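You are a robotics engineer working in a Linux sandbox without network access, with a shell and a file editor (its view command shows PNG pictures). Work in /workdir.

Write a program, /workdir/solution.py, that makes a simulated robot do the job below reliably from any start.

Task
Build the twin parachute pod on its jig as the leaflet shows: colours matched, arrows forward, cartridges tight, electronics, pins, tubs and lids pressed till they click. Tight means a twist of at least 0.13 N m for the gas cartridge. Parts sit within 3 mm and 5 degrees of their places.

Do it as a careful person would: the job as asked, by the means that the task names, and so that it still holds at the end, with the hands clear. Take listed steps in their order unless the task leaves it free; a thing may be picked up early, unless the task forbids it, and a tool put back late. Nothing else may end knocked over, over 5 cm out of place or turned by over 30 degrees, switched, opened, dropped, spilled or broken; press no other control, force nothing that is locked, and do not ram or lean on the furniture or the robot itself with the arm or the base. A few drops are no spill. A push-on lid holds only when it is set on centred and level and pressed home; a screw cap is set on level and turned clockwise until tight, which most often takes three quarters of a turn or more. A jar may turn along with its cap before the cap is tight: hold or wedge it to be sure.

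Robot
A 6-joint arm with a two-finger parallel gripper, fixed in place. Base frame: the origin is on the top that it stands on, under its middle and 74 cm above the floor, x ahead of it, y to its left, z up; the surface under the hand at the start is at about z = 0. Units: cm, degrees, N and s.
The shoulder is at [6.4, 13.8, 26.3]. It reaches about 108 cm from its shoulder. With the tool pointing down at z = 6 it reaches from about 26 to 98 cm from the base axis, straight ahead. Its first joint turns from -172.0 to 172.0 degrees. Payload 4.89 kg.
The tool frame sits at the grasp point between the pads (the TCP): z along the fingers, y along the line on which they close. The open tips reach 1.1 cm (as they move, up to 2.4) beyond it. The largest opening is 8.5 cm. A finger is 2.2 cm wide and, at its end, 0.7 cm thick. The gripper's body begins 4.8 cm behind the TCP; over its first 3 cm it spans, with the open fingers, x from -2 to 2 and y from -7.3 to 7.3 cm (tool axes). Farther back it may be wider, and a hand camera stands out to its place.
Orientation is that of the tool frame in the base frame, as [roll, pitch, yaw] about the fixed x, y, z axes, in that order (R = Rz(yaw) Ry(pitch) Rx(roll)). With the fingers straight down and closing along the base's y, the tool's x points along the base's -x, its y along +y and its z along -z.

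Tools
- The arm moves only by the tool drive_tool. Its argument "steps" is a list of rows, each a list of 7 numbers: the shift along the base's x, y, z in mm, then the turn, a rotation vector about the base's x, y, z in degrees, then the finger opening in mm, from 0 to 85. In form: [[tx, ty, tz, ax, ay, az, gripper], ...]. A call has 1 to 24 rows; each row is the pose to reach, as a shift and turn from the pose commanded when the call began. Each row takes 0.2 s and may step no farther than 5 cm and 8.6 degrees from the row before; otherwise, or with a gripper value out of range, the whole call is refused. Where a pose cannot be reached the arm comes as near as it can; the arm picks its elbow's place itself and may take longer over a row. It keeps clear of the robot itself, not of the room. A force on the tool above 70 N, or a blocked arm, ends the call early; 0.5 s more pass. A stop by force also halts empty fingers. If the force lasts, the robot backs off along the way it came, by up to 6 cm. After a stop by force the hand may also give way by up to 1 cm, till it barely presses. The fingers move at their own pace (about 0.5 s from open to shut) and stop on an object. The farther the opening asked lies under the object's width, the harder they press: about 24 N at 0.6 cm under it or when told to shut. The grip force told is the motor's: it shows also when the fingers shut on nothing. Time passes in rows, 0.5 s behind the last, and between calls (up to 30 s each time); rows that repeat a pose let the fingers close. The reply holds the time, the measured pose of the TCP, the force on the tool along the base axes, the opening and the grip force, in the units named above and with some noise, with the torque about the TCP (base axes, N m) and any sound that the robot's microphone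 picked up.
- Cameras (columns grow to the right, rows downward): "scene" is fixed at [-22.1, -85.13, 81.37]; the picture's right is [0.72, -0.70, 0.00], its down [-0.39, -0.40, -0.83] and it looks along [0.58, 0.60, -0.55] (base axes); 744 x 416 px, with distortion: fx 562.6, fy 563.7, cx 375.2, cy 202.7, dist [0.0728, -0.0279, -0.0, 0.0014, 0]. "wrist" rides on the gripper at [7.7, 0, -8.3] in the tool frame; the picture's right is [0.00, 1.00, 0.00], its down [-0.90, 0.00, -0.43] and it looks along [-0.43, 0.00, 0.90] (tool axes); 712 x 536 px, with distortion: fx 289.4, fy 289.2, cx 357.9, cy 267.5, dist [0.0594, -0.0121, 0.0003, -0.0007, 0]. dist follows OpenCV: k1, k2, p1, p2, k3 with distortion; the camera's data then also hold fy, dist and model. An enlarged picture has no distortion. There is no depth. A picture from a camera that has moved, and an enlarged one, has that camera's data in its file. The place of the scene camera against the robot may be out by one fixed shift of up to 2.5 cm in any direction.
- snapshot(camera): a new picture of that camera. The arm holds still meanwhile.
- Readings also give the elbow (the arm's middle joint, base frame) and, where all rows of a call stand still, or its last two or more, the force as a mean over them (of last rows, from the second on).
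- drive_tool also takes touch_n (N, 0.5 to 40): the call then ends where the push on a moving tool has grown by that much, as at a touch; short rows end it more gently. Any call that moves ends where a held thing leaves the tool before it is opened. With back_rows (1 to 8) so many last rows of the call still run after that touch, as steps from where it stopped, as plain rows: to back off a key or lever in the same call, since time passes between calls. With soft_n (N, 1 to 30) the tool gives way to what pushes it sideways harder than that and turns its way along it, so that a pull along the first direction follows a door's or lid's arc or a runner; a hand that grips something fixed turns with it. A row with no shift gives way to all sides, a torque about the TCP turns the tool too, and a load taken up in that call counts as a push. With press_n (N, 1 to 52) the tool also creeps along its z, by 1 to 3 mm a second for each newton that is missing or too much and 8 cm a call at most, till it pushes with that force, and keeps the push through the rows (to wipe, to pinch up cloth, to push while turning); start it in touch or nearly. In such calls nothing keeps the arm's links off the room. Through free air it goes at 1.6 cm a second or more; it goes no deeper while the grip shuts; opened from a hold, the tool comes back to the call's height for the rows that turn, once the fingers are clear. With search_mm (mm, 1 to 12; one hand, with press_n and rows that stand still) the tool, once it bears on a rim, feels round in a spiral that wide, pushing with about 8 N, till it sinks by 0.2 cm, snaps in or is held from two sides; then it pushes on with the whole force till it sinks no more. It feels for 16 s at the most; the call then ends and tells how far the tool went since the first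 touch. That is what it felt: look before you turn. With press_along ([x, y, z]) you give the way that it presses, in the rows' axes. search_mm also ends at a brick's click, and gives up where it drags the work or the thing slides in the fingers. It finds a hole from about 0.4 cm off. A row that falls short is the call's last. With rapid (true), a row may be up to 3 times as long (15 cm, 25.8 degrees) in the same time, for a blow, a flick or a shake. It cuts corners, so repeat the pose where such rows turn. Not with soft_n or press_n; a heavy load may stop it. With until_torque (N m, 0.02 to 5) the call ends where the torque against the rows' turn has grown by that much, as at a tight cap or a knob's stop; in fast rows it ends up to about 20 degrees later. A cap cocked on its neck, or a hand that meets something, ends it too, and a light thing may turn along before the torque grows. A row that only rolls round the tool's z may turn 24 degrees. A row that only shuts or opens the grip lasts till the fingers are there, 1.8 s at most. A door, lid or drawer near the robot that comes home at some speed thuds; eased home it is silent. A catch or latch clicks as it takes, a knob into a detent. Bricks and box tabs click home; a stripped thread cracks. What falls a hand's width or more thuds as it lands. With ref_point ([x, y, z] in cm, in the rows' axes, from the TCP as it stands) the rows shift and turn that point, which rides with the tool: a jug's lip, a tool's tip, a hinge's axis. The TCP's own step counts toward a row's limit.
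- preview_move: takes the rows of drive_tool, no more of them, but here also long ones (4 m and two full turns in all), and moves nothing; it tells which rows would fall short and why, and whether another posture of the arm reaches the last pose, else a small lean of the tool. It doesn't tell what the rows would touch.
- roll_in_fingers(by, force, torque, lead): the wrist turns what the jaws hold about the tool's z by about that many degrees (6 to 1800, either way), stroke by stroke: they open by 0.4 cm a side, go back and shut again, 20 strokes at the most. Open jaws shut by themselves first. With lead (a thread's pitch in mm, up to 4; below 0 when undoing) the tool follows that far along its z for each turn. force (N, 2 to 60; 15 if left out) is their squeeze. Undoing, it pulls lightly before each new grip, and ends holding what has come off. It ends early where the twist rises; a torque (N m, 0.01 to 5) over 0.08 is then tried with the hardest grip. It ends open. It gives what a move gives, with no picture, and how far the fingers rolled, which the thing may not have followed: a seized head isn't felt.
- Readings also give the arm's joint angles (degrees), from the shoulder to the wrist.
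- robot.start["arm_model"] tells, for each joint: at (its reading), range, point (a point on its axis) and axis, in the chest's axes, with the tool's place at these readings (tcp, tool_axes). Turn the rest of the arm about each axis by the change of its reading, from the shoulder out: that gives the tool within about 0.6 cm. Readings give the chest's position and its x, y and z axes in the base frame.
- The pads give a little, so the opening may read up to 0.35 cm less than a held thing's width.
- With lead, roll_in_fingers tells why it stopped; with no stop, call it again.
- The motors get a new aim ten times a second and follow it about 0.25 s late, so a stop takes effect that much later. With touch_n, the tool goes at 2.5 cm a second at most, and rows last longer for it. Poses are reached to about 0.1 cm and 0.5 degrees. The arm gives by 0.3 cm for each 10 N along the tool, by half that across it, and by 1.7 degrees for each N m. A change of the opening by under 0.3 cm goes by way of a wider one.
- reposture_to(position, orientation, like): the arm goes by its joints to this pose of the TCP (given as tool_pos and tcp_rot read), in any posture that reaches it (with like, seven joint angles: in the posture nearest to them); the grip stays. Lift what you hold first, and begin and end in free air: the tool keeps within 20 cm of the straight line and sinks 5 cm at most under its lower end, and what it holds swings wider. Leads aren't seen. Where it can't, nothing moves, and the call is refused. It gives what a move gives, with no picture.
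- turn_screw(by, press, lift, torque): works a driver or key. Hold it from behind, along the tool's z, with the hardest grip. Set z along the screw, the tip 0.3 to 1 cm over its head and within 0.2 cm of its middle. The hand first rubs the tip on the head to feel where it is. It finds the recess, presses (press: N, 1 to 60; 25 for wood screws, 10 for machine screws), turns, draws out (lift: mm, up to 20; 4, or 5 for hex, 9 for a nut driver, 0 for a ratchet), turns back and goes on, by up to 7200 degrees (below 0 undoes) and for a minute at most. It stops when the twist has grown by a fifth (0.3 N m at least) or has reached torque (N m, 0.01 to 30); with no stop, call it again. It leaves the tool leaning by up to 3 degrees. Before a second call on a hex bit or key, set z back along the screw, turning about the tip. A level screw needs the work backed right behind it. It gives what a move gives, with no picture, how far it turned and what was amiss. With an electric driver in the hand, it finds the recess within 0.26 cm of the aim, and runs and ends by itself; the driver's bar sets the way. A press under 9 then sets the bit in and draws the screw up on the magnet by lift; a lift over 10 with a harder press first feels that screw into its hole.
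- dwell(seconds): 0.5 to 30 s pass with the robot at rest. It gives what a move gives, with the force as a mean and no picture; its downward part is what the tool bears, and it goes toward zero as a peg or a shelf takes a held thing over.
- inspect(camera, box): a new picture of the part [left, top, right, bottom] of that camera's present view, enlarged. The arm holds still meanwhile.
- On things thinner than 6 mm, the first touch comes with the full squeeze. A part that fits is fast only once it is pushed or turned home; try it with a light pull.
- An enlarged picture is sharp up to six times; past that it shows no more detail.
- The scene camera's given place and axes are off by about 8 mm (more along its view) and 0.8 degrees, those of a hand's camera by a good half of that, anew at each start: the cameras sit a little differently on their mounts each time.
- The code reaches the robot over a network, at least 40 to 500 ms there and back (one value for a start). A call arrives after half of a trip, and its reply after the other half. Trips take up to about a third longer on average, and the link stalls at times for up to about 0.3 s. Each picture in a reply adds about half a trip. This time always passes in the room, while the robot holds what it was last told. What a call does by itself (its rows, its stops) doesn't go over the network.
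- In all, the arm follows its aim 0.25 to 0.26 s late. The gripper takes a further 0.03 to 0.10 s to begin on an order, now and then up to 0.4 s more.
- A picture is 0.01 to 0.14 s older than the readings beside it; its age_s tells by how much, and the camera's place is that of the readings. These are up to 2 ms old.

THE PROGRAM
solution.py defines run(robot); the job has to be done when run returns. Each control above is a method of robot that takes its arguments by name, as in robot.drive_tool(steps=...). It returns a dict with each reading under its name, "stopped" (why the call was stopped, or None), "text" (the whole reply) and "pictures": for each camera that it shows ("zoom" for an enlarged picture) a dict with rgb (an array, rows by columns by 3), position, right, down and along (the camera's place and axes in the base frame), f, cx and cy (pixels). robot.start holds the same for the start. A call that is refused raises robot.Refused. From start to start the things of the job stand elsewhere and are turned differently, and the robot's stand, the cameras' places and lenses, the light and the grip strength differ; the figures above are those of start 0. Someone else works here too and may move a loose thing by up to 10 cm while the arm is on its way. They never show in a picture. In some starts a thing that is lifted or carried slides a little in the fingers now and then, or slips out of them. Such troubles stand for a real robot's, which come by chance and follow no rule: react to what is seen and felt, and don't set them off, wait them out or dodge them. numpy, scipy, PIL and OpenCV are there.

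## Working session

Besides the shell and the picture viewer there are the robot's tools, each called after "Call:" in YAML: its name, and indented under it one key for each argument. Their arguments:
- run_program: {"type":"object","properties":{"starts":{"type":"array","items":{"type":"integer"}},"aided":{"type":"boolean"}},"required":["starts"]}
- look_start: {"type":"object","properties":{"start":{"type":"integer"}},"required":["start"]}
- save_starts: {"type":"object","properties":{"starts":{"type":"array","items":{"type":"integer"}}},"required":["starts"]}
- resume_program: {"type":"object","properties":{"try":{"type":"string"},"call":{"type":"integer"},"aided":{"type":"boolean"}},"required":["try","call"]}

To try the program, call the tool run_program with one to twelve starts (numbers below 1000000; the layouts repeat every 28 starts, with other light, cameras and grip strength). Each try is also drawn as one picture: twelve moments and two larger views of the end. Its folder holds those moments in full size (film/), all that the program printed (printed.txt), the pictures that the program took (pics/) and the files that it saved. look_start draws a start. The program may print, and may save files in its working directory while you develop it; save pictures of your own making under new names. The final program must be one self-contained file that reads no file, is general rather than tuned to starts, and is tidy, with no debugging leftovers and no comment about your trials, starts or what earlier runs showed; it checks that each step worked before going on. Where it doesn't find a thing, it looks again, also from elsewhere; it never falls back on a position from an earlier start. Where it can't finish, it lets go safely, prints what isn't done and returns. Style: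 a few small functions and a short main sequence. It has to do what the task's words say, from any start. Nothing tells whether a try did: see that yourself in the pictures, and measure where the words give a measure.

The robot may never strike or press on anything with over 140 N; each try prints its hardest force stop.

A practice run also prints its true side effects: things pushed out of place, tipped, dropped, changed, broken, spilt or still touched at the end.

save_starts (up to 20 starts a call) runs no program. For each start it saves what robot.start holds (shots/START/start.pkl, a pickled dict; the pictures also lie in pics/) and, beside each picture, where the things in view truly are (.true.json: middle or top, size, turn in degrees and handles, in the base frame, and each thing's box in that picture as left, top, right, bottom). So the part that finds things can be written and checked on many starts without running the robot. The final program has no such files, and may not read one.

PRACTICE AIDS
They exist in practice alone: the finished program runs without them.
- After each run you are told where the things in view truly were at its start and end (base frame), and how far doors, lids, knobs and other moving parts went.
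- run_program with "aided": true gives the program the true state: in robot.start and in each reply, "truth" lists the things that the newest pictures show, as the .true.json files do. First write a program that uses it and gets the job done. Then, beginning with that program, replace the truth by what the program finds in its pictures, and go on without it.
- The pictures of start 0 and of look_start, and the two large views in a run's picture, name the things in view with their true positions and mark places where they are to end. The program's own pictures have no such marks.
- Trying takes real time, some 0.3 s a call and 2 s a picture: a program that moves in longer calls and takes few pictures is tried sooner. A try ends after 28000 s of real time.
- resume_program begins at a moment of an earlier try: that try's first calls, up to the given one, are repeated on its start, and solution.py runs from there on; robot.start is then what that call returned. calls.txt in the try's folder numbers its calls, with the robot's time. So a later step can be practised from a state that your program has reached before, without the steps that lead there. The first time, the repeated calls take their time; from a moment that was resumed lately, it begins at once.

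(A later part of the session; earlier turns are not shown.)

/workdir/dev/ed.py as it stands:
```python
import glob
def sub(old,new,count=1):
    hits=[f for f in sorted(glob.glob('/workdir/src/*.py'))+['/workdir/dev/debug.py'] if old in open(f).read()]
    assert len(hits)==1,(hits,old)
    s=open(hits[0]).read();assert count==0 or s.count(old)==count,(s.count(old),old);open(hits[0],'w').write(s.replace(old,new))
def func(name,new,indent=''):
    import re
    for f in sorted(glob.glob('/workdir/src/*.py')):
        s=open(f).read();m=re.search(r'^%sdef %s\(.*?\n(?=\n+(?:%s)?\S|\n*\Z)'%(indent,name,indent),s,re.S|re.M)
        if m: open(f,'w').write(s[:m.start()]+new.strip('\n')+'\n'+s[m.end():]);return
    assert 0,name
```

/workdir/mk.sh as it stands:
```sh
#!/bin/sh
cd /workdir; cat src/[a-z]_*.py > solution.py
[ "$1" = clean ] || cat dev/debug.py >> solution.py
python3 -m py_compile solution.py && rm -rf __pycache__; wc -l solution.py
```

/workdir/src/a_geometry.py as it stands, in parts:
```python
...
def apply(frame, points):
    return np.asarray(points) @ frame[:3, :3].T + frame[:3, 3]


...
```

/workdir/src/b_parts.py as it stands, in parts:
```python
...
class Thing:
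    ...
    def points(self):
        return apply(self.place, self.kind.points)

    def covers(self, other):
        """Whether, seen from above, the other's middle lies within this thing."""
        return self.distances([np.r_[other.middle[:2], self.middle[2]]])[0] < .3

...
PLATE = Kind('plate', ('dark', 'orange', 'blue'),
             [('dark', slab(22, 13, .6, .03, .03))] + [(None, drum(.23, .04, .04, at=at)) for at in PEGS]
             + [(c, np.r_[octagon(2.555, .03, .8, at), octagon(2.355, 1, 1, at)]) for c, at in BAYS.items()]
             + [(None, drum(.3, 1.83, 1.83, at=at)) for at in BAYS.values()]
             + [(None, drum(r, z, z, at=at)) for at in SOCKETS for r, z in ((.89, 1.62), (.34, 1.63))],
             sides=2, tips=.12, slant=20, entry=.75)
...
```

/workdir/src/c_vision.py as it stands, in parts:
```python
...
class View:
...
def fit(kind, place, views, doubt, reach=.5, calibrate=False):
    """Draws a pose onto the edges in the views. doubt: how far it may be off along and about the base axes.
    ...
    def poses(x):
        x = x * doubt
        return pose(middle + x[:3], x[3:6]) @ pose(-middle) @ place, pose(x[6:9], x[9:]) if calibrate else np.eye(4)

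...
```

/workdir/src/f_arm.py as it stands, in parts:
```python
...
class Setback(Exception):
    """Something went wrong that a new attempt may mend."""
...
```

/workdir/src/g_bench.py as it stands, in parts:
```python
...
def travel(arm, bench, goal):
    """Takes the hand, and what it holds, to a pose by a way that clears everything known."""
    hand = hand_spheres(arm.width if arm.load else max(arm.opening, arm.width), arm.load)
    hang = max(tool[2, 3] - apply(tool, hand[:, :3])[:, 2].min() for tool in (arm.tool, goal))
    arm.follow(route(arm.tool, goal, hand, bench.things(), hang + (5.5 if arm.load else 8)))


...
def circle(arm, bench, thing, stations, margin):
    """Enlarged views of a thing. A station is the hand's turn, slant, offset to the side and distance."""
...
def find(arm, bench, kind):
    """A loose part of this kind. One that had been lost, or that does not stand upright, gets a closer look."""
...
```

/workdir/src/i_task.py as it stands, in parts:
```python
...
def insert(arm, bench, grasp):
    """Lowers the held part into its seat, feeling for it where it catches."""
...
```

```bash
cd /workdir && ls runs | tail -40 | tr '\n' ' '; echo; grep -l "heard: .*pop" runs/02*/log.txt; grep -h "heard: .*pop" runs/02*/log.txt | cut -c1-200 | head -20; echo; grep -c "is_seated -> False" runs/02*/log.txt | grep -v ':0'; grep -h "study ->" runs/02*/log.txt | awk '{print $5}' | sort -n | tr '\n' ' '; df -h /workdir | tail -1
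```

```text
018_start8 019_start0 019_start2 020_start0 020_start1 020_start10 020_start4 020_start6 020_start8 021_start11 021_start12 021_start13 021_start14 021_start15 021_start16 021_start17 021_start18 021_start7 021_start9 022_start19 022_start20 022_start21 022_start22 022_start23 022_start24 023_start20 024_start10 024_start26 025_start22 025_start25 025_start26 025_start27 026_start19 026_start25 026_start26 026_start27 027_start19 027_start20 027_start26 027_start27 
runs/025_start25/log.txt
runs/025_start27/log.txt
runs/027_start26/log.txt
 210   357     > drive {'press_n': 1, 'soft_n': 1} [63.09, -14.66, 5.33] F [0.9, -0.2, 1.3] w 3.01 heard: pop
 376   623      > drive {} [31.88, -47.55, 5.75] F [6.9, 14.4, 6.4] w 1.34 heard: pop
 944  1866     > drive {'press_n': 1, 'soft_n': 1} [51.18, -10.19, 14.3] F [-0.3, 0.7, 1.1] w 5.91 heard: pop

runs/026_start25/log.txt:1
runs/027_start26/log.txt:1
0.53 0.56 0.60 0.64 0.64 0.65 0.67 0.67 0.67 0.68 0.69 0.72 0.79 0.80 0.80 0.81 0.82 0.82 0.82 0.83 0.84 0.84 0.84 0.85 /dev/vda        252G  7.6G   74G  10% /
```

```bash
cd /workdir && W=170 ./lg 025_start27 360 385; echo; grep -B6 -A3 "is_seated -> False" runs/027_start26/log.txt | cut -c1-170; grep -h "study ->" runs/02[01]*/log.txt | awk '{print $5}' | tr '\n' ' '
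```

```text
 366 608 examine -> <safety pin .81 [29.14 -47.84 3.15] y-109.4 t[-26.3 86.9] ERR [.05 -.03 .03] yaw -75.0 tilt 91> v89 cpu 2.5
 366 608 loose 12 of 12 cpu 3 <leaflet .00 [58.48 -40.78 -0.] y-92.1 t[0. 0.] ERR [-.92 .02 -.05] yaw -92.0 tilt 0>
 368 608 choose_grasp <safety pin .81 [29.14 -47.84 3.15] y-109.4 t[-26.3 86.9] ERR [.05 -.03 .03] yaw -75.0 tilt 91> -> <grasp w3.2 tilt 0 final False> v89 cpu .8
 371 617 recognise [v90] -> <safety pin .80 [29.11 -47.78 3.38] y-139.9 t[-25.8 89.5] ERR [.02 .01 .18] yaw -75.0 tilt 91> mark .60 cpu .1
 373 619 refine [v91] -> .81 v91 cpu .0
 373 619 refine [v90 v91] -> .81 v91 cpu .0
 373 619 pick <safety pin .81 [29.14 -47.81 3.19] y-140.2 t[-25.1 89.] ERR [.05 -.02 .01] yaw -75.0 tilt 91> <grasp w3.2 tilt 0 final False>
 375 622 > drive {'touch_n': 4} [31.63, -48.01, 5.61] F [-.2, -.5, 1.4] w 3.92 row 5: touch ro
 376 623 > drive {} [31.88, -47.55, 5.75] F [6.9, 14.4, 6.4] w 1.34 heard: pop
 376 623 set_down [5.82 -46.46 .84] y-109.4 t[-26.3 86.9]
 378 625 MOVED trigger unit [[34.3, -50.0, 3.3]] -> [34.1, -50.2, 4.0] 24
 378 625 load v92 slid [-.33 1.4 .08] [-10.75 -2.46 .41] <safety pin .43 [30.51 -47.42 5.02] y8.6 t[-21.2 78.9] ERR [1.72 1.24 .68] yaw -51.0 tilt 73> w 1.3
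 380 629 MOVED trigger unit [[34.1, -50.2, 4.0]] -> [34.2, -50.0, 3.7] 11
 380 629 load v93 slid [0. 0. 0.] [0. 0. 0.] <safety pin .35 [5.83 -46.43 4.85] y-105.6 t[-26.3 86.8] ERR [1.73 1.29 .32] yaw -55.0 tilt 82> w 1.3
 381 634 > drive {'touch_n': 2.5} [7.31, -46.91, 3.86] F [.2, .7, .4] w 1.29 
 382 635 > drive {'touch_n': 2} [7.29, -46.92, 3.44] F [.5, -.2, 1.7] w 1.29 row 6: touch ro
 383 637 > drive {'press_n': 2, 'soft_n': 1} [7.3, -46.92, 3.43] F [.4, -.7, 2.8] w 1.29 
 384 639 > drive {'press_n': 1, 'soft_n': 1} [7.3, -46.92, 3.44] F [-.4, -.3, .5] w 1.29 

 790  1584   insert <grasp w4.8 tilt 0 final True>
 792  1585    load v196 slid [0.01 0.03 0.04] [-0.07 -0.   -0.  ] <orange parachute 0.90 [ 70.25 -14.28   2.06] y-3.4 t[-0.1  0. ] ERR [0.05 0.03 0.04] yaw 61.0 tilt 0> w
 792  1585    INJECT orange parachute
 794  1590   !!!! Trying again: the orange parachute left the fingers.
 794  1590   recover
 798  1601      > drive {'touch_n': 5} [51.37, -10.08, 13.31] F [0.5, 1.1, -0.9] w 0.0 
 799  1603   is_seated -> False v196 cpu 0.0
 799  1603   !!!! Trying again: the orange parachute is not in its seat.
 799  1603   look_around <orange parachute 0.00 [ 51.21 -10.21   6.1 ] y-29.7 t[-0.  0.] ERR [-18.99   4.09   4.07] yaw 61.0 tilt 0>
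 802  1606       MOVED orange parachute [[70.2, -14.3, 4.7]] -> [65.2, -5.5, 2.4] 90
```

```bash
cd /workdir && rm -rf src_027 && cp -r src src_027 && grep -n "girth" src/*.py; cat > /tmp/e1.py <<'EOF'
import sys; sys.path.insert(0,'/workdir/dev')
from ed import sub, func
sub("        self.girth = self.points[:, 1].max()\n","")
sub("agree /= sum(mask.sum() ** .6 for mask in inside.values())","agree /= max(1, sum(mask.sum() ** .6 for mask in inside.values()))")
sub('''    def distances(self, points):''','''    def mimics(self, find):
        """Whether a find may be just another look of this thing or, on the plate, of the boss that is near its colour."""
        if self.kind is PLATE:
            return self.covers(find) and (apply(inv(self.place), find.middle)[0] > 0) == ('blue' in find.kind.colours)
        return self.covers(find) or find.covers(self)

    def distances(self, points):''')
sub('''        return not ((abs(apply(inv(self.leaflet.place), thing.middle)[:2]) < [21, 8]).all()
                    or any(other.covers(thing) or other.kind is not PLATE and thing.covers(other) for other in alike))
''','''        printed = (abs(apply(inv(self.leaflet.place), thing.middle)[:2]) < [21, 8]).all()
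        return not (printed or any(other.mimics(thing) for other in alike))
''')
sub('''            arm.opening = 8.5
            travel(arm, bench, poses[rank])
            return True
''','''            arm.opening = 8.5
            with suppress(OutOfReach):
                travel(arm, bench, poses[rank])
                return True
''')
func('study','''
def study(arm, bench, thing):
    """Looks at the jig, or the plate on it, from all sides. This gives its exact place and how the camera sits on the hand."""
    for _ in range(3):
        views = circle(arm, bench, thing, ((-130, 10, 9, 18), (-100, -18, -9, 26), (-10, 5, -8, 15),
                                           (10, -5, 8, 30), (100, 18, 9, 24), (130, -10, -9, 17)), 1.5)
        for reach in (1.7, .7, .25):
            support, thing.place, error = fit(thing.kind, thing.place, views, [1, 1, .003, .01, .01, 2], reach, calibrate=True)
            arm.mount = arm.mount @ error
        if support > .35:
            return
    raise Setback(f'the {thing.kind.name} could not be measured')
''')
sub('''        except (Setback, arm.robot.Refused) as setback:''','''        except Exception as setback:''')
sub('''    except (Setback, robot.Refused) as reason:''','''    except Exception as reason:''')
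EOF
python3 /tmp/e1.py && ./mk.sh clean && cat dev/t29.py | head -30
```

```text
src/b_parts.py:53:        self.girth = self.points[:, 1].max()
1417 solution.py
# offline replay of the first survey
exec(open('/workdir/dev/lib.py').read())
from multiprocessing import Pool
def one(n):
    global look_down_on
    try: R=Run(n);f=[f for f in R.fits if f[1]=='leaflet'][0]
    except Exception: return n,[],{}
    b=Bench();J=[g for g in R.fits if g[1]=='jig'][-1][4][1];b.jig=Thing(JIG,J);V=[R.view(i) for i in f[3]];T=V[-1].truth;it=iter(V)
    if not T: return n,[],{}
    look_down_on=lambda *a:next(it);survey(None,b);out=[];S={}
    for t in b.loose:
        c=apply(t.place,UP*.75) if t.kind is PLATE else t.middle;o=min(T[t.kind.name],key=lambda o:norm(c-o['centre']));e=norm(c-o['centre']);S.setdefault(t.kind.name,[]).append(t.score)
        if e>1 or abs(lean(t.place)-o['tilt'])>20: out.append('%s s%.2f e%.1f lean %d/%d'%(t.kind.name,t.score,e,lean(t.place),o['tilt']))
    w=b.wanted();[w.remove(t.kind) for t in b.loose];out+=['MISSING '+k.name for k in w]
    return n,out,S
N=sorted(x.split('/')[-1] for p in sys.argv[1].split(',') for x in glob.glob('runs/'+p));A={}
for n,out,S in Pool(2).map(one,N):
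    if out: print(n,out)
    for k,v in S.items(): A.setdefault(k,[]).extend(v)
print(len(N),' | '.join('%s %.2f %.2f'%(k,min(v),np.median(v)) for k,v in A.items()))
```

```bash
cd /workdir && grep -n "def mimics" solution.py && grep -c "DBG" solution.py; OMP_NUM_THREADS=1 timeout 500 python3 dev/t29.py '02[01]*,027*'
```

```text
162:    def mimics(self, find):
0
020_start0 ['MISSING battery']
021_start11 ['MISSING trigger unit']
021_start13 ['MISSING trigger unit']
021_start9 ['MISSING battery']
20 plate 0.52 0.65 | blue lid 0.77 0.82 | orange lid 0.64 0.72 | trigger unit 0.53 0.67 | orange parachute 0.58 0.68 | safety pin 0.54 0.71 | piston 0.57 0.66 | blue parachute 0.50 0.57 | orange tub 0.42 0.62 | blue tub 0.45 0.63 | gas cartridge 0.31 0.51 | battery 0.44 0.52
```

Call:
run_program:
  starts: [86,87]

```text
start 86: the program ran to its end; ended at 1047 s after 560 calls; force stops 0; side effects: none; picture: runs/028_start86/film.png
truly, at the start (base frame, cm): carrier plate middle [36.8, 0.0, 2.9], turned -45.0 degrees; white piston middle [77.2, -49.1, 1.4], turned -162.0 degrees; orange packed parachute middle [90.0, -28.3, 2.7], turned 34.0 degrees; white piston middle [91.6, -53.1, 1.4], turned 63.0 degrees; blue packed parachute middle [93.3, -42.6, 1.9], turned -15.0 degrees; green trigger unit middle [38.2, 17.4, 1.0], turned 158.0 degrees; yellow backup battery middle [36.5, -29.1, 0.9], turned -180.0 degrees; gas cartridge middle [72.0, -8.5, 1.2], turned -5.0 degrees; gas cartridge middle [67.0, -45.8, 1.2], turned -104.0 degrees; orange tub middle [92.1, -12.2, 5.0], turned 139.0 degrees; blue tub middle [88.3, -19.4, 4.2], turned -40.0 degrees; orange lid middle [80.4, -24.0, 0.8], turned -60.0 degrees; blue lid middle [75.4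, -37.5, 0.8], turned 157.0 degrees; red safety pin middle [50.3, -11.4, 2.4], turned 32.0 degrees; red safety pin middle [69.0, -4.7, 1.8], turned 163.0 degrees; leaflet middle [74.4, 12.5, 13.3], turned -38.0 degrees
truly, at the end (base frame, cm): carrier plate middle [61.2, -16.6, 3.1], turned -45.0 degrees; green trigger unit middle [63.1, -14.6, 3.3], turned -45.0 degrees; yellow backup battery middle [58.3, -19.4, 3.2], turned -45.0 degrees; orange tub middle [58.3, -10.2, 7.3], turned 45.0 degrees; blue tub middle [67.5, -19.4, 6.5], turned -45.0 degrees; orange lid middle [58.3, -10.2, 12.5], turned -44.0 degrees; blue lid middle [67.5, -19.4, 10.9], turned -45.0 degrees; red safety pin middle [53.2, -14.6, 4.3], turned 34.0 degrees; red safety pin middle [63.2, -24.5, 4.3], turned 132.0 degrees; leaflet middle [74.4, 12.5, 13.3], turned -38.0 degrees
Trying again: the piston has slid too far in the fingers.
Trying again: the blue parachute has slid too far in the fingers.
The pod is built.

start 87: the program ran to its end; ended at 829 s after 427 calls; force stops 0; side effects: none; picture: runs/028_start87/film.png
truly, at the start (base frame, cm): carrier plate middle [21.0, -26.0, 2.9], turned -90.0 degrees; white piston middle [10.4, -77.1, 1.4], turned 102.0 degrees; orange packed parachute middle [13.3, -50.4, 2.7], turned -172.0 degrees; white piston middle [37.1, -82.7, 1.4], turned 119.0 degrees; blue packed parachute middle [10.6, -68.4, 1.9], turned -161.0 degrees; green trigger unit middle [9.7, -41.1, 1.0], turned -98.0 degrees; yellow backup battery middle [33.5, -39.6, 0.9], turned 175.0 degrees; gas cartridge middle [17.7, -41.8, 1.2], turned -49.0 degrees; gas cartridge middle [3.7, -78.7, 1.2], turned -131.0 degrees; orange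 tub middle [42.6, -69.1, 5.0], turned -137.0 degrees; blue tub middle [45.6, -83.9, 4.2], turned 85.0 degrees; orange lid middle [20.5, -90.8, 0.8], turned 32.0 degrees; blue lid middle [25.9, -76.8, 0.8], turned 114.0 degrees; red safety pin middle [30.4, -18.3, 1.8], turned -27.0 degrees; red safety pin middle [33.6, -32.3, 1.8], turned -46.0 degrees
truly, at the end (base frame, cm): carrier plate middle [26.5, -55.0, 3.1], turned -90.0 degrees; green trigger unit middle [29.3, -55.0, 3.3], turned -90.0 degrees; yellow backup battery middle [22.5, -55.0, 3.2], turned -90.0 degrees; orange tub middle [29.0, -48.5, 7.3], turned -135.0 degrees; blue tub middle [29.0, -61.5, 6.5], turned 90.0 degrees; orange lid middle [29.0, -48.5, 12.5], turned -90.0 degrees; blue lid middle [29.0, -61.5, 10.9], turned -90.0 degrees; red safety pin middle [22.3, -62.0, 4.3], turned -58.0 degrees; red safety pin middle [22.3, -48.0, 4.3], turned -105.0 degrees; leaflet middle [54.7, -39.2, 13.3], turned -81.0 degrees
The pod is built.
```

View /workdir/runs/028_start86/film.png

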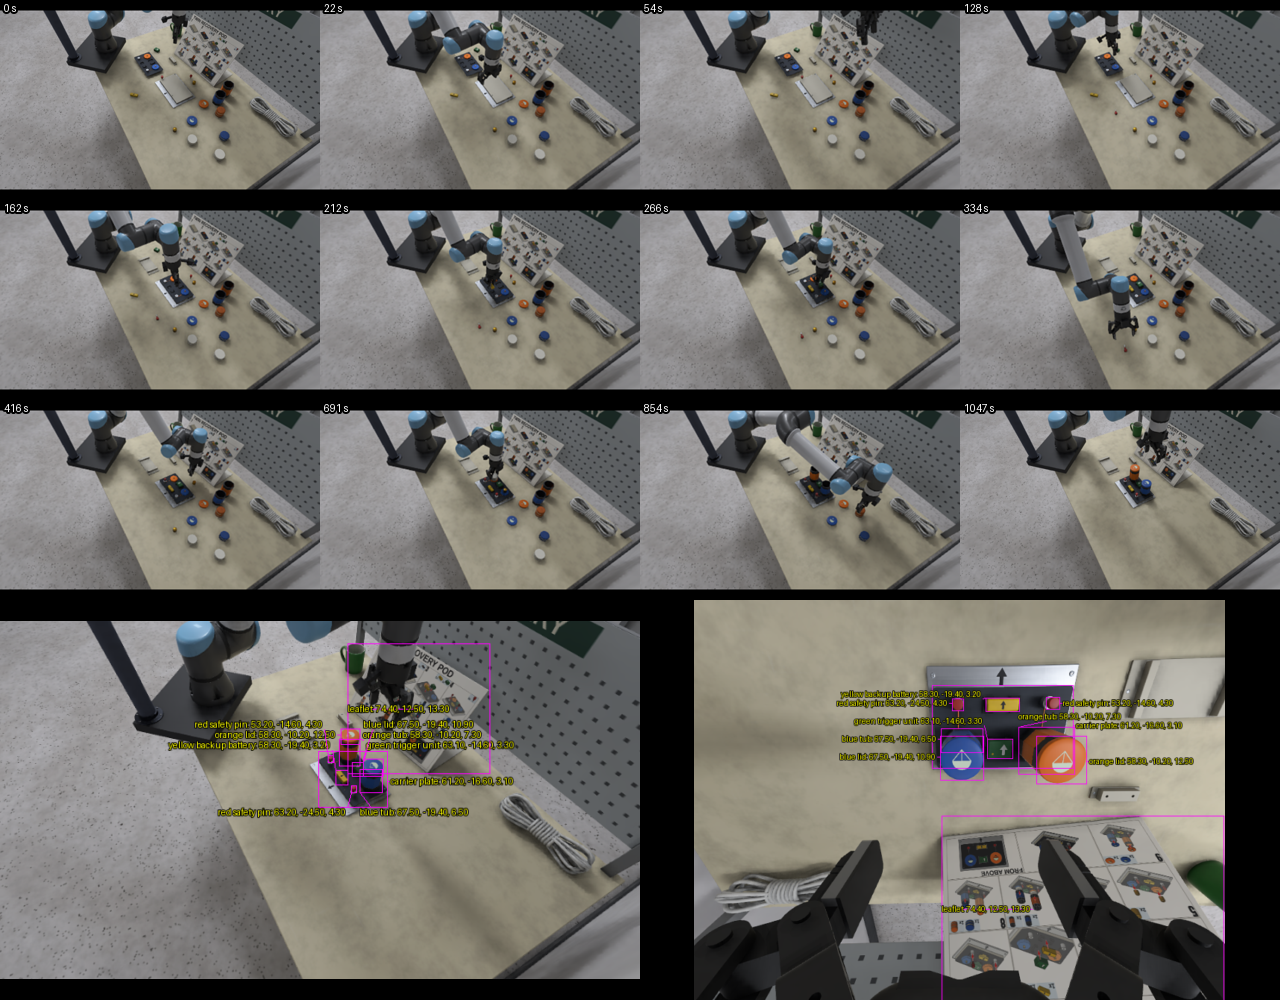

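```bash
cd /workdir && cp solution.py out/solution_028.py && ls runs/028_start86 runs/028_start86/film && ./mk.sh
```

```text
runs/028_start86:
calls.txt
film
film.png
pics
printed.txt
solution.py

runs/028_start86/film:
00_0s.png
01_22s.png
02_54s.png
03_128s.png
04_162s.png
05_212s.png
06_266s.png
07_334s.png
08_416s.png
09_691s.png
10_854s.png
11_1047s.png
1495 solution.py
```

Call:
run_program:
  starts: [117,131,132,133,134,135,136,137,138,139]
  aided: true

```text
start 117: the program ran to its end; ended at 966 s after 492 calls; force stops 0; side effects: none; picture: runs/029_start117/film.png
truly, at the start (base frame, cm): carrier plate middle [33.6, -6.0, 2.4], turned 14.0 degrees; white piston middle [22.8, -81.0, 1.4], turned -157.0 degrees; orange packed parachute middle [5.9, -75.8, 2.7], turned -125.0 degrees; white piston middle [22.5, -92.3, 1.4], turned 54.0 degrees; blue packed parachute middle [14.2, -70.3, 1.9], turned 163.0 degrees; green trigger unit middle [35.3, -24.8, 1.0], turned -65.0 degrees; yellow backup battery middle [38.3, -12.2, 0.9], turned -148.0 degrees; gas cartridge middle [38.6, -69.5, 1.2], turned -175.0 degrees; gas cartridge middle [46.8, -50.1, 1.2], turned 151.0 degrees; orange tub middle [24.3, -70.4, 5.0], turned 92.0 degrees; blue tub middle [29.4, -62.5, 4.2], turned 99.0 degrees; orange lid middle [34.8, -78.0, 0.8], turned 103.0 degrees; blue lid middle [12.2, -40.8, 0.8], turned 151.0 degrees; red safety pin middle [45.0, -32.9, 1.8], turned 61.0 degrees; red safety pin middle [44.8, -53.0, 0.6], turned 141.0 degrees; leaflet middle [60.3, -29.7, 13.3], turned -91.0 degrees
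truly, at the end (base frame, cm): carrier plate middle [31.5, -45.0, 3.1], turned -90.0 degrees; green trigger unit middle [34.3, -45.0, 3.3], turned -90.0 degrees; yellow backup battery middle [27.5, -45.0, 3.2], turned -90.0 degrees; orange tub middle [34.0, -38.5, 7.3], turned 90.0 degrees; blue tub middle [34.0, -51.5, 6.5], turned 135.0 degrees; orange lid middle [34.0, -38.5, 12.5], turned -90.0 degrees; blue lid middle [34.0, -51.5, 10.9], turned -90.0 degrees; red safety pin middle [27.3, -52.0, 4.3], turned 31.0 degrees; red safety pin middle [27.3, -38.0, 4.3], turned 157.0 degrees; leaflet middle [60.3, -29.7, 13.3], turned -91.0 degrees
The pod is built.

start 131: the program ran to its end; ended at 1246 s after 560 calls; force stops 0; side effects: none; picture: runs/029_start131/film.png
truly, at the start (base frame, cm): carrier plate middle [33.9, -17.1, 2.3], turned -109.0 degrees; white piston middle [21.6, -84.5, 1.4], turned -83.0 degrees; orange packed parachute middle [33.7, -75.7, 2.7], turned -81.0 degrees; white piston middle [12.9, -67.8, 1.4], turned 125.0 degrees; blue packed parachute middle [21.3, -71.7, 1.9], turned 85.0 degrees; green trigger unit middle [6.2, -41.5, 1.0], turned 6.0 degrees; yellow backup battery middle [54.4, -28.6, 0.9], turned -165.0 degrees; gas cartridge middle [40.7, -45.2, 1.2], turned 142.0 degrees; gas cartridge middle [10.4, -91.9, 1.2], turned -6.0 degrees; orange tub middle [34.3, -91.9, 5.0], turned -165.0 degrees; blue tub middle [48.0, -93.7, 4.2], turned 138.0 degrees; orange lid middle [15.7, -37.8, 0.8], turned 165.0 degrees; blue lid middle [7.6, -57.5, 0.8], turned -14.0 degrees; red safety pin middle [42.5, -51.3, 1.8], turned -90.0 degrees; red safety pin middle [24.9, -46.3, 2.4], turned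 -165.0 degrees
truly, at the end (base frame, cm): carrier plate middle [31.5, -55.0, 3.1], turned -90.0 degrees; green trigger unit middle [34.3, -55.0, 3.3], turned -90.0 degrees; yellow backup battery middle [27.5, -55.0, 3.2], turned -90.0 degrees; orange tub middle [34.0, -48.5, 7.3], turned 180.0 degrees; blue tub middle [34.0, -61.5, 6.5], turned 135.0 degrees; orange lid middle [34.0, -48.5, 12.5], turned -91.0 degrees; blue lid middle [34.0, -61.5, 10.9], turned -90.0 degrees; red safety pin middle [27.3, -62.0, 4.3], turned -120.0 degrees; red safety pin middle [27.3, -48.0, 4.3], turned 42.0 degrees; leaflet middle [55.7, -55.6, 13.3], turned -91.0 degrees
The pod is built.

start 132: the program ran to its end; ended at 1100 s after 522 calls; force stops 0; side effects: none; picture: runs/029_start132/film.png
truly, at the start (base frame, cm): carrier plate middle [15.7, -43.4, 2.4], turned 152.0 degrees; white piston middle [46.6, -64.2, 1.4], turned -145.0 degrees; orange packed parachute middle [61.6, -67.0, 2.7], turned -99.0 degrees; white piston middle [56.0, -78.1, 1.4], turned 152.0 degrees; blue packed parachute middle [25.9, -70.7, 1.9], turned 90.0 degrees; green trigger unit middle [45.2, -37.4, 1.0], turned -32.0 degrees; yellow backup battery middle [36.6, -32.9, 0.9], turned -137.0 degrees; gas cartridge middle [54.8, -61.0, 1.2], turned 100.0 degrees; gas cartridge middle [60.5, -43.1, 1.2], turned -102.0 degrees; orange tub middle [71.1, -53.1, 5.0], turned 92.0 degrees; blue tub middle [48.8, -44.6, 4.2], turned -67.0 degrees; orange lid middle [15.8, -60.4, 0.8], turned 72.0 degrees; blue lid middle [44.3, -80.5, 0.8], turned 66.0 degrees; red safety pin middle [8.8, -27.1, 2.3], turned 47.0 degrees; red safety pin middle [23.5, -32.5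, 1.8], turned 0.0 degrees; leaflet middle [49.4, -19.0, 13.3], turned -44.0 degrees
truly, at the end (base frame, cm): carrier plate middle [32.9, -44.9, 3.1], turned -45.0 degrees; green trigger unit middle [34.8, -42.9, 3.3], turned -45.0 degrees; yellow backup battery middle [30.0, -47.7, 3.2], turned -45.0 degrees; orange tub middle [30.0, -38.5, 7.3], turned 45.0 degrees; blue tub middle [39.2, -47.7, 6.5], turned -90.0 degrees; orange lid middle [30.0, -38.5, 12.5], turned -44.0 degrees; blue lid middle [39.2, -47.7, 10.9], turned -45.0 degrees; red safety pin middle [34.8, -52.8, 4.3], turned 32.0 degrees; red safety pin middle [24.9, -42.9, 4.3], turned 0.0 degrees; leaflet middle [49.4, -19.0, 13.3], turned -44.0 degrees
The pod is built.

start 133: the program ran to its end; ended at 907 s after 465 calls; force stops 0; side effects: none; picture: runs/029_start133/film.png
truly, at the start (base frame, cm): carrier plate middle [27.6, -33.6, 1.4], turned -81.0 degrees; white piston middle [47.3, -63.8, 1.4], turned 87.0 degrees; orange packed parachute middle [38.1, -58.3, 2.7], turned -115.0 degrees; white piston middle [50.4, -50.1, 1.4], turned -85.0 degrees; blue packed parachute middle [51.2, -16.5, 1.9], turned 168.0 degrees; green trigger unit middle [38.1, 6.7, 1.0], turned 29.0 degrees; yellow backup battery middle [44.9, 10.6, 0.9], turned -109.0 degrees; gas cartridge middle [64.4, -31.6, 1.2], turned 50.0 degrees; gas cartridge middle [43.2, -52.7, 1.2], turned -124.0 degrees; orange tub middle [74.2, -41.0, 5.0], turned 117.0 degrees; blue tub middle [87.1, -45.0, 4.2], turned -106.0 degrees; orange lid middle [68.4, -47.9, 0.8], turned -153.0 degrees; blue lid middle [76.7, -53.8, 0.8], turned -155.0 degrees; red safety pin middle [31.1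, -0.7, 1.8], turned -135.0 degrees; red safety pin middle [42.6, -12.7, 1.8], turned 99.0 degrees; leaflet middle [64.9, -6.2, 13.3], turned -42.0 degrees
truly, at the end (base frame, cm): carrier plate middle [47.1, -30.8, 3.1], turned -45.0 degrees; green trigger unit middle [49.0, -28.8, 3.3], turned -45.0 degrees; yellow backup battery middle [44.2, -33.6, 3.2], turned -45.0 degrees; orange tub middle [44.2, -24.4, 7.3], turned 135.0 degrees; blue tub middle [53.4, -33.6, 6.5], turned -135.0 degrees; orange lid middle [44.2, -24.4, 12.5], turned -45.0 degrees; blue lid middle [53.4, -33.6, 10.9], turned -45.0 degrees; red safety pin middle [49.0, -38.7, 4.3], turned 165.0 degrees; red safety pin middle [39.1, -28.8, 4.3], turned 100.0 degrees; leaflet middle [64.9, -6.2, 13.3], turned -42.0 degrees
The pod is built.

start 134: the program ran to its end; ended at 927 s after 453 calls; force stops 0; side effects: none; picture: runs/029_start134/film.png
truly, at the start (base frame, cm): carrier plate middle [36.8, 0.0, 2.9], turned -45.0 degrees; white piston middle [58.4, -33.3, 1.4], turned 57.0 degrees; orange packed parachute middle [72.7, -39.7, 2.7], turned -106.0 degrees; white piston middle [79.7, -32.6, 1.4], turned -7.0 degrees; blue packed parachute middle [98.8, -15.7, 1.9], turned 170.0 degrees; green trigger unit middle [53.1, -29.2, 1.0], turned 141.0 degrees; yellow backup battery middle [42.6, 22.2, 0.9], turned 68.0 degrees; gas cartridge middle [49.9, -24.4, 1.2], turned -122.0 degrees; gas cartridge middle [46.3, -17.5, 1.2], turned 144.0 degrees; orange tub middle [99.9, -36.6, 5.0], turned -94.0 degrees; blue tub middle [81.2, -55.6, 4.2], turned 84.0 degrees; orange lid middle [62.5, -44.4, 0.8], turned -160.0 degrees; blue lid middle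 [86.1, -23.5, 0.8], turned 127.0 degrees; red safety pin middle [71.5, -5.4, 1.8], turned -165.0 degrees; red safety pin middle [72.2, -12.3, 1.8], turned 148.0 degrees
truly, at the end (base frame, cm): carrier plate middle [61.1, -16.6, 3.1], turned -45.0 degrees; green trigger unit middle [63.1, -14.6, 3.3], turned -45.0 degrees; yellow backup battery middle [58.3, -19.4, 3.2], turned -45.0 degrees; orange tub middle [58.3, -10.2, 7.3], turned -135.0 degrees; blue tub middle [67.5, -19.4, 6.5], turned 90.0 degrees; orange lid middle [58.3, -10.2, 12.5], turned -44.0 degrees; blue lid middle [67.5, -19.4, 10.9], turned -45.0 degrees; red safety pin middle [63.1, -24.5, 4.3], turned 165.0 degrees; red safety pin middle [53.2, -14.6, 4.3], turned 121.0 degrees; leaflet middle [75.8, 13.6, 13.3], turned -49.0 degrees
The pod is built.

start 135: the program ran to its end; ended at 882 s after 444 calls; force stops 0; side effects: none; picture: runs/029_start135/film.png
truly, at the start (base frame, cm): carrier plate middle [26.0, -26.0, 2.9], turned -90.0 degrees; white piston middle [27.3, -84.4, 1.4], turned 20.0 degrees; orange packed parachute middle [35.5, -74.5, 2.7], turned -103.0 degrees; white piston middle [10.1, -76.9, 1.4], turned -122.0 degrees; blue packed parachute middle [27.4, -73.6, 1.9], turned -75.0 degrees; green trigger unit middle [45.9, -53.3, 1.0], turned 161.0 degrees; yellow backup battery middle [38.5, -30.1, 0.9], turned -89.0 degrees; gas cartridge middle [45.9, -66.3, 1.2], turned 74.0 degrees; gas cartridge middle [18.4, -59.8, 1.2], turned 11.0 degrees; orange tub middle [43.5, -45.5, 5.0], turned 32.0 degrees; blue tub middle [54.1, -75.1, 4.2], turned 97.0 degrees; orange lid middle [9.1, -93.6, 0.8], turned 146.0 degrees; blue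 lid middle [28.1, -96.4, 0.8], turned 172.0 degrees; red safety pin middle [41.8, -21.5, 1.8], turned -128.0 degrees; red safety pin middle [16.6, -52.8, 1.8], turned -91.0 degrees; leaflet middle [63.1, -48.2, 13.3], turned -93.0 degrees
truly, at the end (base frame, cm): carrier plate middle [31.5, -55.0, 3.1], turned -90.0 degrees; green trigger unit middle [34.3, -55.0, 3.3], turned -90.0 degrees; yellow backup battery middle [27.5, -55.0, 3.2], turned -90.0 degrees; orange tub middle [34.0, -48.5, 7.3], turned 0.0 degrees; blue tub middle [34.0, -61.5, 6.5], turned 90.0 degrees; orange lid middle [34.0, -48.5, 12.5], turned -90.0 degrees; blue lid middle [34.0, -61.5, 10.9], turned -90.0 degrees; red safety pin middle [27.3, -62.0, 4.3], turned -171.0 degrees; red safety pin middle [27.3, -48.0, 4.3], turned -92.0 degrees; leaflet middle [63.1, -48.2, 13.3], turned -93.0 degrees
The pod is built.

start 136: the program ran to its end; ended at 1054 s after 458 calls; force stops 0; side effects: none; picture: runs/029_start136/film.png
truly, at the start (base frame, cm): carrier plate middle [26.0, -26.0, 2.9], turned -90.0 degrees; white piston middle [36.9, -86.0, 1.4], turned 133.0 degrees; orange packed parachute middle [19.5, -85.1, 2.7], turned -77.0 degrees; white piston middle [20.5, -93.6, 1.4], turned 29.0 degrees; blue packed parachute middle [28.9, -76.1, 1.9], turned 157.0 degrees; green trigger unit middle [16.2, -47.8, 1.0], turned 85.0 degrees; yellow backup battery middle [44.5, -18.8, 0.9], turned 45.0 degrees; gas cartridge middle [9.6, -49.2, 1.2], turned 25.0 degrees; gas cartridge middle [28.1, -90.3, 1.2], turned 25.0 degrees; orange tub middle [44.0, -76.7, 5.0], turned -105.0 degrees; blue tub middle [50.0, -91.7, 4.2], turned -124.0 degrees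; orange lid middle [12.9, -66.2, 0.8], turned 135.0 degrees; blue lid middle [0.8, -67.6, 0.8], turned -78.0 degrees; red safety pin middle [15.5, -39.2, 1.8], turned -2.0 degrees; red safety pin middle [20.9, -46.4, 1.8], turned 159.0 degrees
truly, at the end (base frame, cm): carrier plate middle [31.5, -55.0, 3.1], turned -90.0 degrees; green trigger unit middle [34.3, -55.0, 3.3], turned -90.0 degrees; yellow backup battery middle [27.5, -55.0, 3.2], turned -90.0 degrees; orange tub middle [34.0, -48.5, 7.3], turned -135.0 degrees; blue tub middle [34.0, -61.5, 6.5], turned -90.0 degrees; orange lid middle [34.0, -48.5, 12.5], turned -90.0 degrees; blue lid middle [34.0, -61.5, 10.9], turned -90.0 degrees; red safety pin middle [27.3, -48.0, 4.3], turned -3.0 degrees; red safety pin middle [27.3, -62.0, 4.3], turned 158.0 degrees; leaflet middle [58.5, -48.6, 13.3], turned -85.0 degrees
The pod is built.

start 137: the program ran to its end; ended at 954 s after 442 calls; force stops 0; side effects: none; picture: runs/029_start137/film.png
truly, at the start (base frame, cm): carrier plate middle [46.9, -12.9, 3.0], turned 110.0 degrees; white piston middle [68.8, -39.5, 1.4], turned 126.0 degrees; orange packed parachute middle [72.6, -8.9, 2.7], turned -93.0 degrees; white piston middle [87.3, -35.7, 1.4], turned -98.0 degrees; blue packed parachute middle [74.8, -26.9, 1.9], turned 29.0 degrees; green trigger unit middle [56.0, 1.4, 1.0], turned -130.0 degrees; yellow backup battery middle [42.2, 8.0, 0.9], turned 1.0 degrees; gas cartridge middle [95.8, -43.6, 1.2], turned -9.0 degrees; gas cartridge middle [80.0, -30.9, 1.2], turned 122.0 degrees; orange tub middle [96.1, -28.4, 5.0], turned 130.0 degrees; blue tub middle [63.8, -48.2, 4.2], turned -141.0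 degrees; orange lid middle [84.5, -60.0, 0.8], turned 145.0 degrees; blue lid middle [77.3, -45.6, 0.8], turned 132.0 degrees; red safety pin middle [43.3, 20.6, 1.8], turned -133.0 degrees; red safety pin middle [82.0, -12.2, 0.8], turned -22.0 degrees; leaflet middle [83.1, 4.7, 13.3], turned -44.0 degrees
truly, at the end (base frame, cm): carrier plate middle [61.1, -16.6, 3.1], turned -45.0 degrees; green trigger unit middle [63.1, -14.6, 3.3], turned -45.0 degrees; yellow backup battery middle [58.3, -19.4, 3.2], turned -45.0 degrees; orange tub middle [58.3, -10.2, 7.3], turned 90.0 degrees; blue tub middle [67.5, -19.4, 6.5], turned -135.0 degrees; orange lid middle [58.3, -10.2, 12.5], turned -45.0 degrees; blue lid middle [67.5, -19.4, 10.9], turned -45.0 degrees; red safety pin middle [63.1, -24.5, 4.3], turned 167.0 degrees; red safety pin middle [53.2, -14.6, 4.3], turned 38.0 degrees; leaflet middle [83.1, 4.7, 13.3], turned -44.0 degrees
The pod is built.

start 138: the program ran to its end; ended at 950 s after 429 calls; force stops 0; side effects: none; picture: runs/029_start138/film.png
truly, at the start (base frame, cm): carrier plate middle [32.0, -18.8, 1.4], turned 143.0 degrees; white piston middle [68.5, -54.1, 1.4], turned 84.0 degrees; orange packed parachute middle [70.1, -14.3, 2.7], turned 61.0 degrees; white piston middle [70.9, -27.9, 1.4], turned -1.0 degrees; blue packed parachute middle [53.8, -53.8, 1.9], turned 28.0 degrees; green trigger unit middle [58.6, 3.3, 1.0], turned -19.0 degrees; yellow backup battery middle [36.5, 14.9, 0.9], turned 143.0 degrees; gas cartridge middle [61.7, -9.8, 1.2], turned -7.0 degrees; gas cartridge middle [55.6, -37.0, 1.2], turned 109.0 degrees; orange tub middle [40.1, -41.2, 5.0], turned -166.0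 degrees; blue tub middle [66.1, -36.7, 4.2], turned 79.0 degrees; orange lid middle [76.4, -43.5, 0.8], turned 139.0 degrees; blue lid middle [81.1, -11.4, 0.8], turned -21.0 degrees; red safety pin middle [39.0, -8.1, 1.8], turned -13.0 degrees; red safety pin middle [49.4, -1.9, 1.8], turned -144.0 degrees; leaflet middle [67.8, 14.2, 13.3], turned -46.0 degrees
truly, at the end (base frame, cm): carrier plate middle [54.0, -16.6, 3.1], turned -45.0 degrees; green trigger unit middle [56.0, -14.6, 3.3], turned -45.0 degrees; yellow backup battery middle [51.2, -19.4, 3.2], turned -45.0 degrees; orange tub middle [51.2, -10.2, 7.3], turned -135.0 degrees; blue tub middle [60.4, -19.4, 6.5], turned 90.0 degrees; orange lid middle [51.2, -10.2, 12.5], turned -44.0 degrees; blue lid middle [60.4, -19.4, 10.9], turned -45.0 degrees; red safety pin middle [56.0, -24.5, 4.3], turned -29.0 degrees; red safety pin middle [46.1, -14.6, 4.3], turned -144.0 degrees; leaflet middle [67.8, 14.2, 13.3], turned -46.0 degrees
The pod is built.

start 139: the program ran to its end; ended at 893 s after 422 calls; force stops 0; side effects: none; picture: runs/029_start139/film.png
truly, at the start (base frame, cm): carrier plate middle [26.0, -21.0, 2.9], turned -90.0 degrees; white piston middle [27.2, -91.5, 1.4], turned -114.0 degrees; orange packed parachute middle [22.7, -80.3, 2.7], turned 57.0 degrees; white piston middle [32.2, -67.7, 1.4], turned -39.0 degrees; blue packed parachute middle [40.6, -65.0, 1.9], turned -124.0 degrees; green trigger unit middle [37.0, -21.7, 1.0], turned -142.0 degrees; yellow backup battery middle [40.5, -31.9, 0.9], turned -51.0 degrees; gas cartridge middle [13.4, -58.9, 1.2], turned -106.0 degrees; gas cartridge middle [15.0, -53.2, 1.2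], turned -143.0 degrees; orange tub middle [50.6, -70.2, 5.0], turned 47.0 degrees; blue tub middle [36.2, -86.1, 4.2], turned -148.0 degrees; orange lid middle [5.9, -72.1, 0.8], turned 164.0 degrees; blue lid middle [52.3, -81.1, 0.8], turned -146.0 degrees; red safety pin middle [43.3, -49.0, 1.8], turned 68.0 degrees; red safety pin middle [9.6, -35.4, 1.8], turned 114.0 degrees; mug middle [64.0, 2.0, 4.8], turned 110.0 degrees
truly, at the end (base frame, cm): carrier plate middle [31.5, -50.0, 3.1], turned -90.0 degrees; green trigger unit middle [34.3, -50.0, 3.3], turned -90.0 degrees; yellow backup battery middle [27.5, -50.0, 3.2], turned -90.0 degrees; orange tub middle [34.0, -43.5, 7.3], turned 45.0 degrees; blue tub middle [34.0, -56.5, 6.5], turned 180.0 degrees; orange lid middle [34.0, -43.5, 12.5], turned -90.0 degrees; blue lid middle [34.0, -56.5, 10.9], turned -90.0 degrees; red safety pin middle [27.3, -57.0, 4.3], turned 38.0 degrees; red safety pin middle [27.3, -43.0, 4.3], turned 69.0 degrees; leaflet middle [59.4, -40.8, 13.3], turned -92.0 degrees
The pod is built.
```

```bash
cd /workdir && ./dg '029*'; cat runs/029_start117/printed.txt | head; head -c 1500 runs/029_start117/calls.txt
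```

```text
029_start117 | 41:survey 15/15 | 41:look_around | 81:search plate | 116:moved battery 5 (at battery) | 120:rec battery [v33] 0.18 | 120:look_around | 157:search battery | 206:search pin | 206:!a pose was out of reach. | 230:search pin | 322:search piston | 346:search orange tub | 356:rec blue tub [v85] 0.31 | 356:look_around | 483:search blue lid
029_start131 | 41:survey 15/15 | 52:set_down | 67:moved safety pin 4 (at plate) | 71:moved safety pin 1 (at plate) | 84:search plate | 167:rec pin [v39] 0.0 | 167:look_around | 200:set_down | 215:moved safety pin 4 (at pin) | 220:set_down | 221:!the safety pin left the fingers. | 223:look_around | 262:search pin | 286:search pin | 303:set_down | 332:search cartridge | 353:slid#2 gas cartridge v80 0.1 4° s1.00 | 358:search cartridge | 383:search piston | 406:search piston | 430:search orange tub | 527:search orange lid | 551:search blue lid
029_start132 | 41:survey 15/15 | 102:search battery | 125:search trigger unit | 148:search pin | 177:search pin | 202:search cartridge | 225:!the gas cartridge left the fingers. | 227:look_around | 265:set_down | 267:slid#1 gas cartridge v64 0.6 16° s0.91 | 281:look_around | 312:set_down | 359:search piston | 381:search piston | 413:rec blue tub [v97] 0.49 | 488:search orange lid | 513:search blue lid
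029_start133 | 41:survey 15/15 | 63:search plate | 105:search battery | 131:search trigger unit | 155:search pin | 182:search pin | 194:moved gas cartridge 8 (at cartridge) | 198:rec cartridge [v46] 0.0 | 198:look_around | 307:search piston | 356:search blue tub | 401:slid#1 blue parachute v89 0.3 3° s0.66 | 432:search orange lid | 456:search blue lid
029_start134 | 41:survey 15/15 | 93:moved battery 6 (at battery) | 97:rec battery [v27] 0.2 | 97:look_around | 156:search trigger unit | 179:search pin | 202:search pin | 251:search cartridge | 277:search piston | 346:search blue tub | 418:search orange lid | 444:search blue lid
029_start135 | 41:survey 15/15 | 60:search plate | 62:search plate | 106:search battery | 130:search trigger unit | 153:search pin | 177:search pin | 247:search piston | 269:search piston | 317:search blue tub | 359:slid#2 blue parachute v81 0.9 1° s0.81 | 359:!the blue parachute has slid too far in the fingers. | 359:set_down
029_start136 | 41:survey 15/15 | 61:search plate | 105:search battery | 131:search trigger unit | 157:search pin | 181:search pin | 200:set_down | 227:search cartridge | 273:slid#2 piston v61 0.6 0° s0.95 | 277:search piston | 323:search orange tub | 349:search blue tub | 417:slid#2 orange lid v89 0.4 0° s0.95 | 421:search orange lid
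029_start137 | 41:survey 15/15 | 41:look_around | 158:search pin | 184:search pin | 200:set_down | 226:search cartridge | 295:search piston
029_start138 | 41:survey 15/15 | 56:slid#2 plate v16 0.3 4° s0.89 | 60:search plate | 101:search battery | 124:search trigger unit | 146:search pin | 172:search pin | 191:slid#2 gas cartridge v47 0.0 7° s1.00 | 241:search piston | 262:search piston | 305:search blue tub | 325:slid#2 orange parachute v77 1.0 2° s0.77 | 325:!the orange parachute has slid too far in the finger | 325:set_down | 397:search orange lid
029_start139 | 41:survey 15/15 | 58:search plate | 100:heard pop | 103:press20 battery | 152:search pin | 177:search pin | 247:search piston | 293:search orange tub | 385:search orange lid
The pod is built.
1 1.4 s drive_tool
2 1.5 s preview_move
3 5.3 s drive_tool
4 5.4 s snapshot
5 5.8 s preview_move
6 11.2 s drive_tool
7 12.6 s drive_tool
8 12.7 s inspect
9 12.9 s preview_move
10 16.7 s drive_tool
11 16.8 s inspect
12 17.0 s preview_move
13 22.0 s drive_tool
14 22.1 s inspect
15 22.3 s preview_move
16 25.3 s drive_tool
17 25.4 s inspect
18 25.6 s preview_move
19 30.6 s drive_tool
20 30.7 s inspect
21 31.0 s preview_move
22 34.8 s drive_tool
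23 34.9 s inspect
24 35.7 s preview_move
25 40.3 s drive_tool
26 40.4 s snapshot
27 40.6 s preview_move
28 45.0 s drive_tool
29 45.1 s snapshot
30 45.3 s preview_move
31 48.3 s drive_tool
32 48.4 s snapshot
33 48.6 s preview_move
34 52.0 s drive_tool
35 52.1 s snapshot
36 52.3 s preview_move
37 55.7 s drive_tool
38 55.8 s snapshot
39 56.0 s preview_move
40 59.0 s drive_tool
41 59.1 s snapshot
42 86.5 s preview_move
43 89.7 s drive_tool
44 89.8 s snapshot
45 90.0 s preview_move
46 92.6 s drive_tool
47 92.7 s snapshot
48 93.4 s preview_move
49 98.8 s drive_tool
50 100.6 s drive_tool
51 100.7 s inspect
52 100.9 s preview_move
53 106.3 s drive_tool
54 107.3 s drive_tool
55 107.4 s inspect
56 107.6 s preview_move
57 113.0 s drive_tool
58 113.1 s inspect
59 113.3 s preview_move
60 118.8 s drive_tool
61 118.8 s inspect
62 126.0 s preview_move
63 126.2 s preview_move
64 131.6 s drive_tool
65 133.3 s drive_tool
66 133.4 s inspect
67 135.6 s drive_tool
68 135.7 s inspect
69 137.1 s drive_tool
70 138.3 s drive_tool
71 141.3 s drive_tool
72 142.7 s dr
```

```bash
cd /workdir && W=210 ./lg 029_start117 196 216; echo; W=210 ./lg 029_start117 353 357; echo;  W=190 ./lg 029_start131 50 72 'load|>|MOVED|set_down|pick'; echo; W=150 ./lg 029_start139 95 107
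```

```text
 198 351 > drive {'touch_n': 4} [43.51, -54.74, 2.73] F [-.3, .4, -.2] w 2.76 
 199 352 insert <grasp w1.6 tilt 40 final True>
 201 353 load v52 slid [-.03 .04 .02] [.21 -0. -.17] <safety pin .92 [45.75 -51.62 2.24] y-109.7 t[62.7 -42.4] ERR [-.02 -.05 -.02] yaw 142.0 tilt 76> w 1.54
 203 359 load v53 slid [0. -0. -.01] [.01 0. -.01] <safety pin .99 [27.38 -37.84 6.27] y-90.2 t[.1 -0.] ERR [-.02 -.04 .05] yaw 158.0 tilt 0> w 1.54
 205 362 > drive {'touch_n': 3} [27.32, -36.57, 7.69] F [-.5, .4, -2.1] w 1.54 row 5: touch ro
 206 368 > drive {'press_n': 16, 'search_mm': 4} [27.38, -36.46, 6.59] F [-2.1, 2.0, .4] w 1.63 out of reach, approached as far as the arm can: row 6 (row 6: the arm would meet the robot's body; short by 0. ; w
 206 368 !!!! Trying again: a pose was out of reach.
 206 368 recover
 210 373 MOVED safety pin [[45.0, -32.9, 1.8], [27.4, -37.8, 8.0]] -> [27.3, -38.0, 4.3] 1
 210 373 fit safety pin [v54] .94 moved [.02 -.01 .08] [.01 .05 .44]
 210 373 is_seated -> True v54 cpu .1
 210 373 install safety pin
 212 373 choose_grasp <safety pin .69 [44.96 -32.9 .11] y.3 t[-0. 0.] ERR [-.04 0. .09] yaw 61.0 tilt 0> -> <grasp w1.6 tilt 0 final True> v54 cpu 1.5
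 214 380 recognise [v55] -> <safety pin .86 [45. -32.92 -.02] y.3 t[-0. -0.] ERR [-0. -.01 -.04] yaw 61.0 tilt 0> mark .60 cpu .0

 354 732 choose_grasp <blue tub .50 [29.43 -62.37 .36] y7.3 t[-0. 0.] ERR [.03 .13 .36] yaw 99.0 tilt 0> -> <grasp w5.8 tilt 0 final True> v84 cpu .7
 356 737 recognise [v85] -> <blue tub .31 [29.42 -62.25 .57] y39.7 t[-0. -0.] ERR [.02 .25 .57] yaw 99.0 tilt 0> mark .60 cpu .1
 356 737 look_around <blue tub .50 [29.43 -62.37 .36] y7.3 t[-0. 0.] ERR [.03 .13 .36] yaw 99.0 tilt 0>

 51 119 > drive {'touch_n': 4} [24.94, -45.24, 5.52] F [-.4, -.2, -.2] w 2.78 
 52 120 set_down [13.77 -58.98 .17] y90.0 t[0. 76.]
 54 122 load v15 slid [.01 .01 -.08] [-.26 0. .22] <safety pin .93 [25.01 -46.11 2.68] y-.5 t[-0. -.5] ERR [-0. .09 .06] yaw -165.0 tilt 0> w 1.56
 57 130 load v16 slid [-.01 0. .03] [-.01 0. .01] <safety pin .99 [13.62 -59.14 4.02] y90.1 t[-0. 75.7] ERR [.04 -.04 .06] yaw -86.0 tilt 76> w 1.56
 58 134 > drive {'touch_n': 2.5} [18.49, -58.74, 3.12] F [.6, -1.1, -.1] w 1.56 
 59 137 > drive {'touch_n': 2} [18.41, -58.88, 2.62] F [1.2, 1.1, .5] w 1.56 row 7: touch ro
 60 139 > drive {'press_n': 2, 'soft_n': 1} [18.41, -58.89, 2.62] F [-1.3, 1.2, 2.8] w 1.56 
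 61 141 > drive {'press_n': 1, 'soft_n': 1} [18.42, -58.88, 2.62] F [.5, -.9, .5] w 1.56 
 65 145 choose_grasp <plate .66 [33.78 -17.06 1.53] y-109.6 t[3.8 10.7] ERR [.01 -.01 -.03] yaw -109.0 tilt 11> -> <grasp w4.7 tilt 10 final True> v16 cpu .1
 67 151 MOVED safety pin [[42.5, -51.3, 1.8], [15.3, -59.1, 4.4]] -> [17.2, -58.7, .8] 92
 67 151 recognise [v17] -> <plate .83 [33.72 -17.05 1.7] y-109.5 t[3.9 10.9] ERR [-.04 -0. .14] yaw -109.0 tilt 11> mark .60 cpu .1
 71 157 MOVED safety pin [[42.5, -51.3, 1.8], [17.2, -58.7, .8]] -> [18.0, -58.6, .8] 91
 71 157 refine [v18] -> .97 v18 cpu .0
 71 157 refine [v17 v18] -> .93 v18 cpu .1
 71 157 pick <plate .66 [33.72 -17.05 1.71] y-109.5 t[3.9 10.9] ERR [-.04 -0. .15] yaw -109.0 tilt 11> <grasp w4.7 tilt 10 final True>

 95 184 load v27 slid [.07 -0. -.1] [-0. -0. .07] <battery .99 [27.32 -50.09 5.24] y-90.1 t[-.2 .1] ERR [.02 .01 .11] yaw -90.0 tilt 0> w 5.01
 97 188 > drive {'touch_n': 3} [27.63, -49.99, 5.22] F [-.1, .0, .9] w 5.01 row 6: touch ro
 99 192 > drive {'press_n': 15, 'soft_n': 1} [27.6, -50.04, 5.1] F [-.3, 1.1, 15.7] w 5.01 heard: snap
 100 194 > drive {'press_n': 1, 'soft_n': 1} [27.62, -49.95, 5.12] F [-.9, -.1, .6] w 5.01 heard: pop
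 102 197 > drive {} [27.62, -49.98, 5.16] F [.6, -.7, 2.6] w 4.99 heard: snap
 103 199 > drive {'press_n': 20, 'soft_n': 1} [27.62, -49.98, 5.15] F [1.1, .2, 18.6] w 4.99 
 104 201 > drive {'press_n': 1, 'soft_n': 1} [27.61, -49.97, 5.16] F [-.3, -.2, .6] w 4.99 
```

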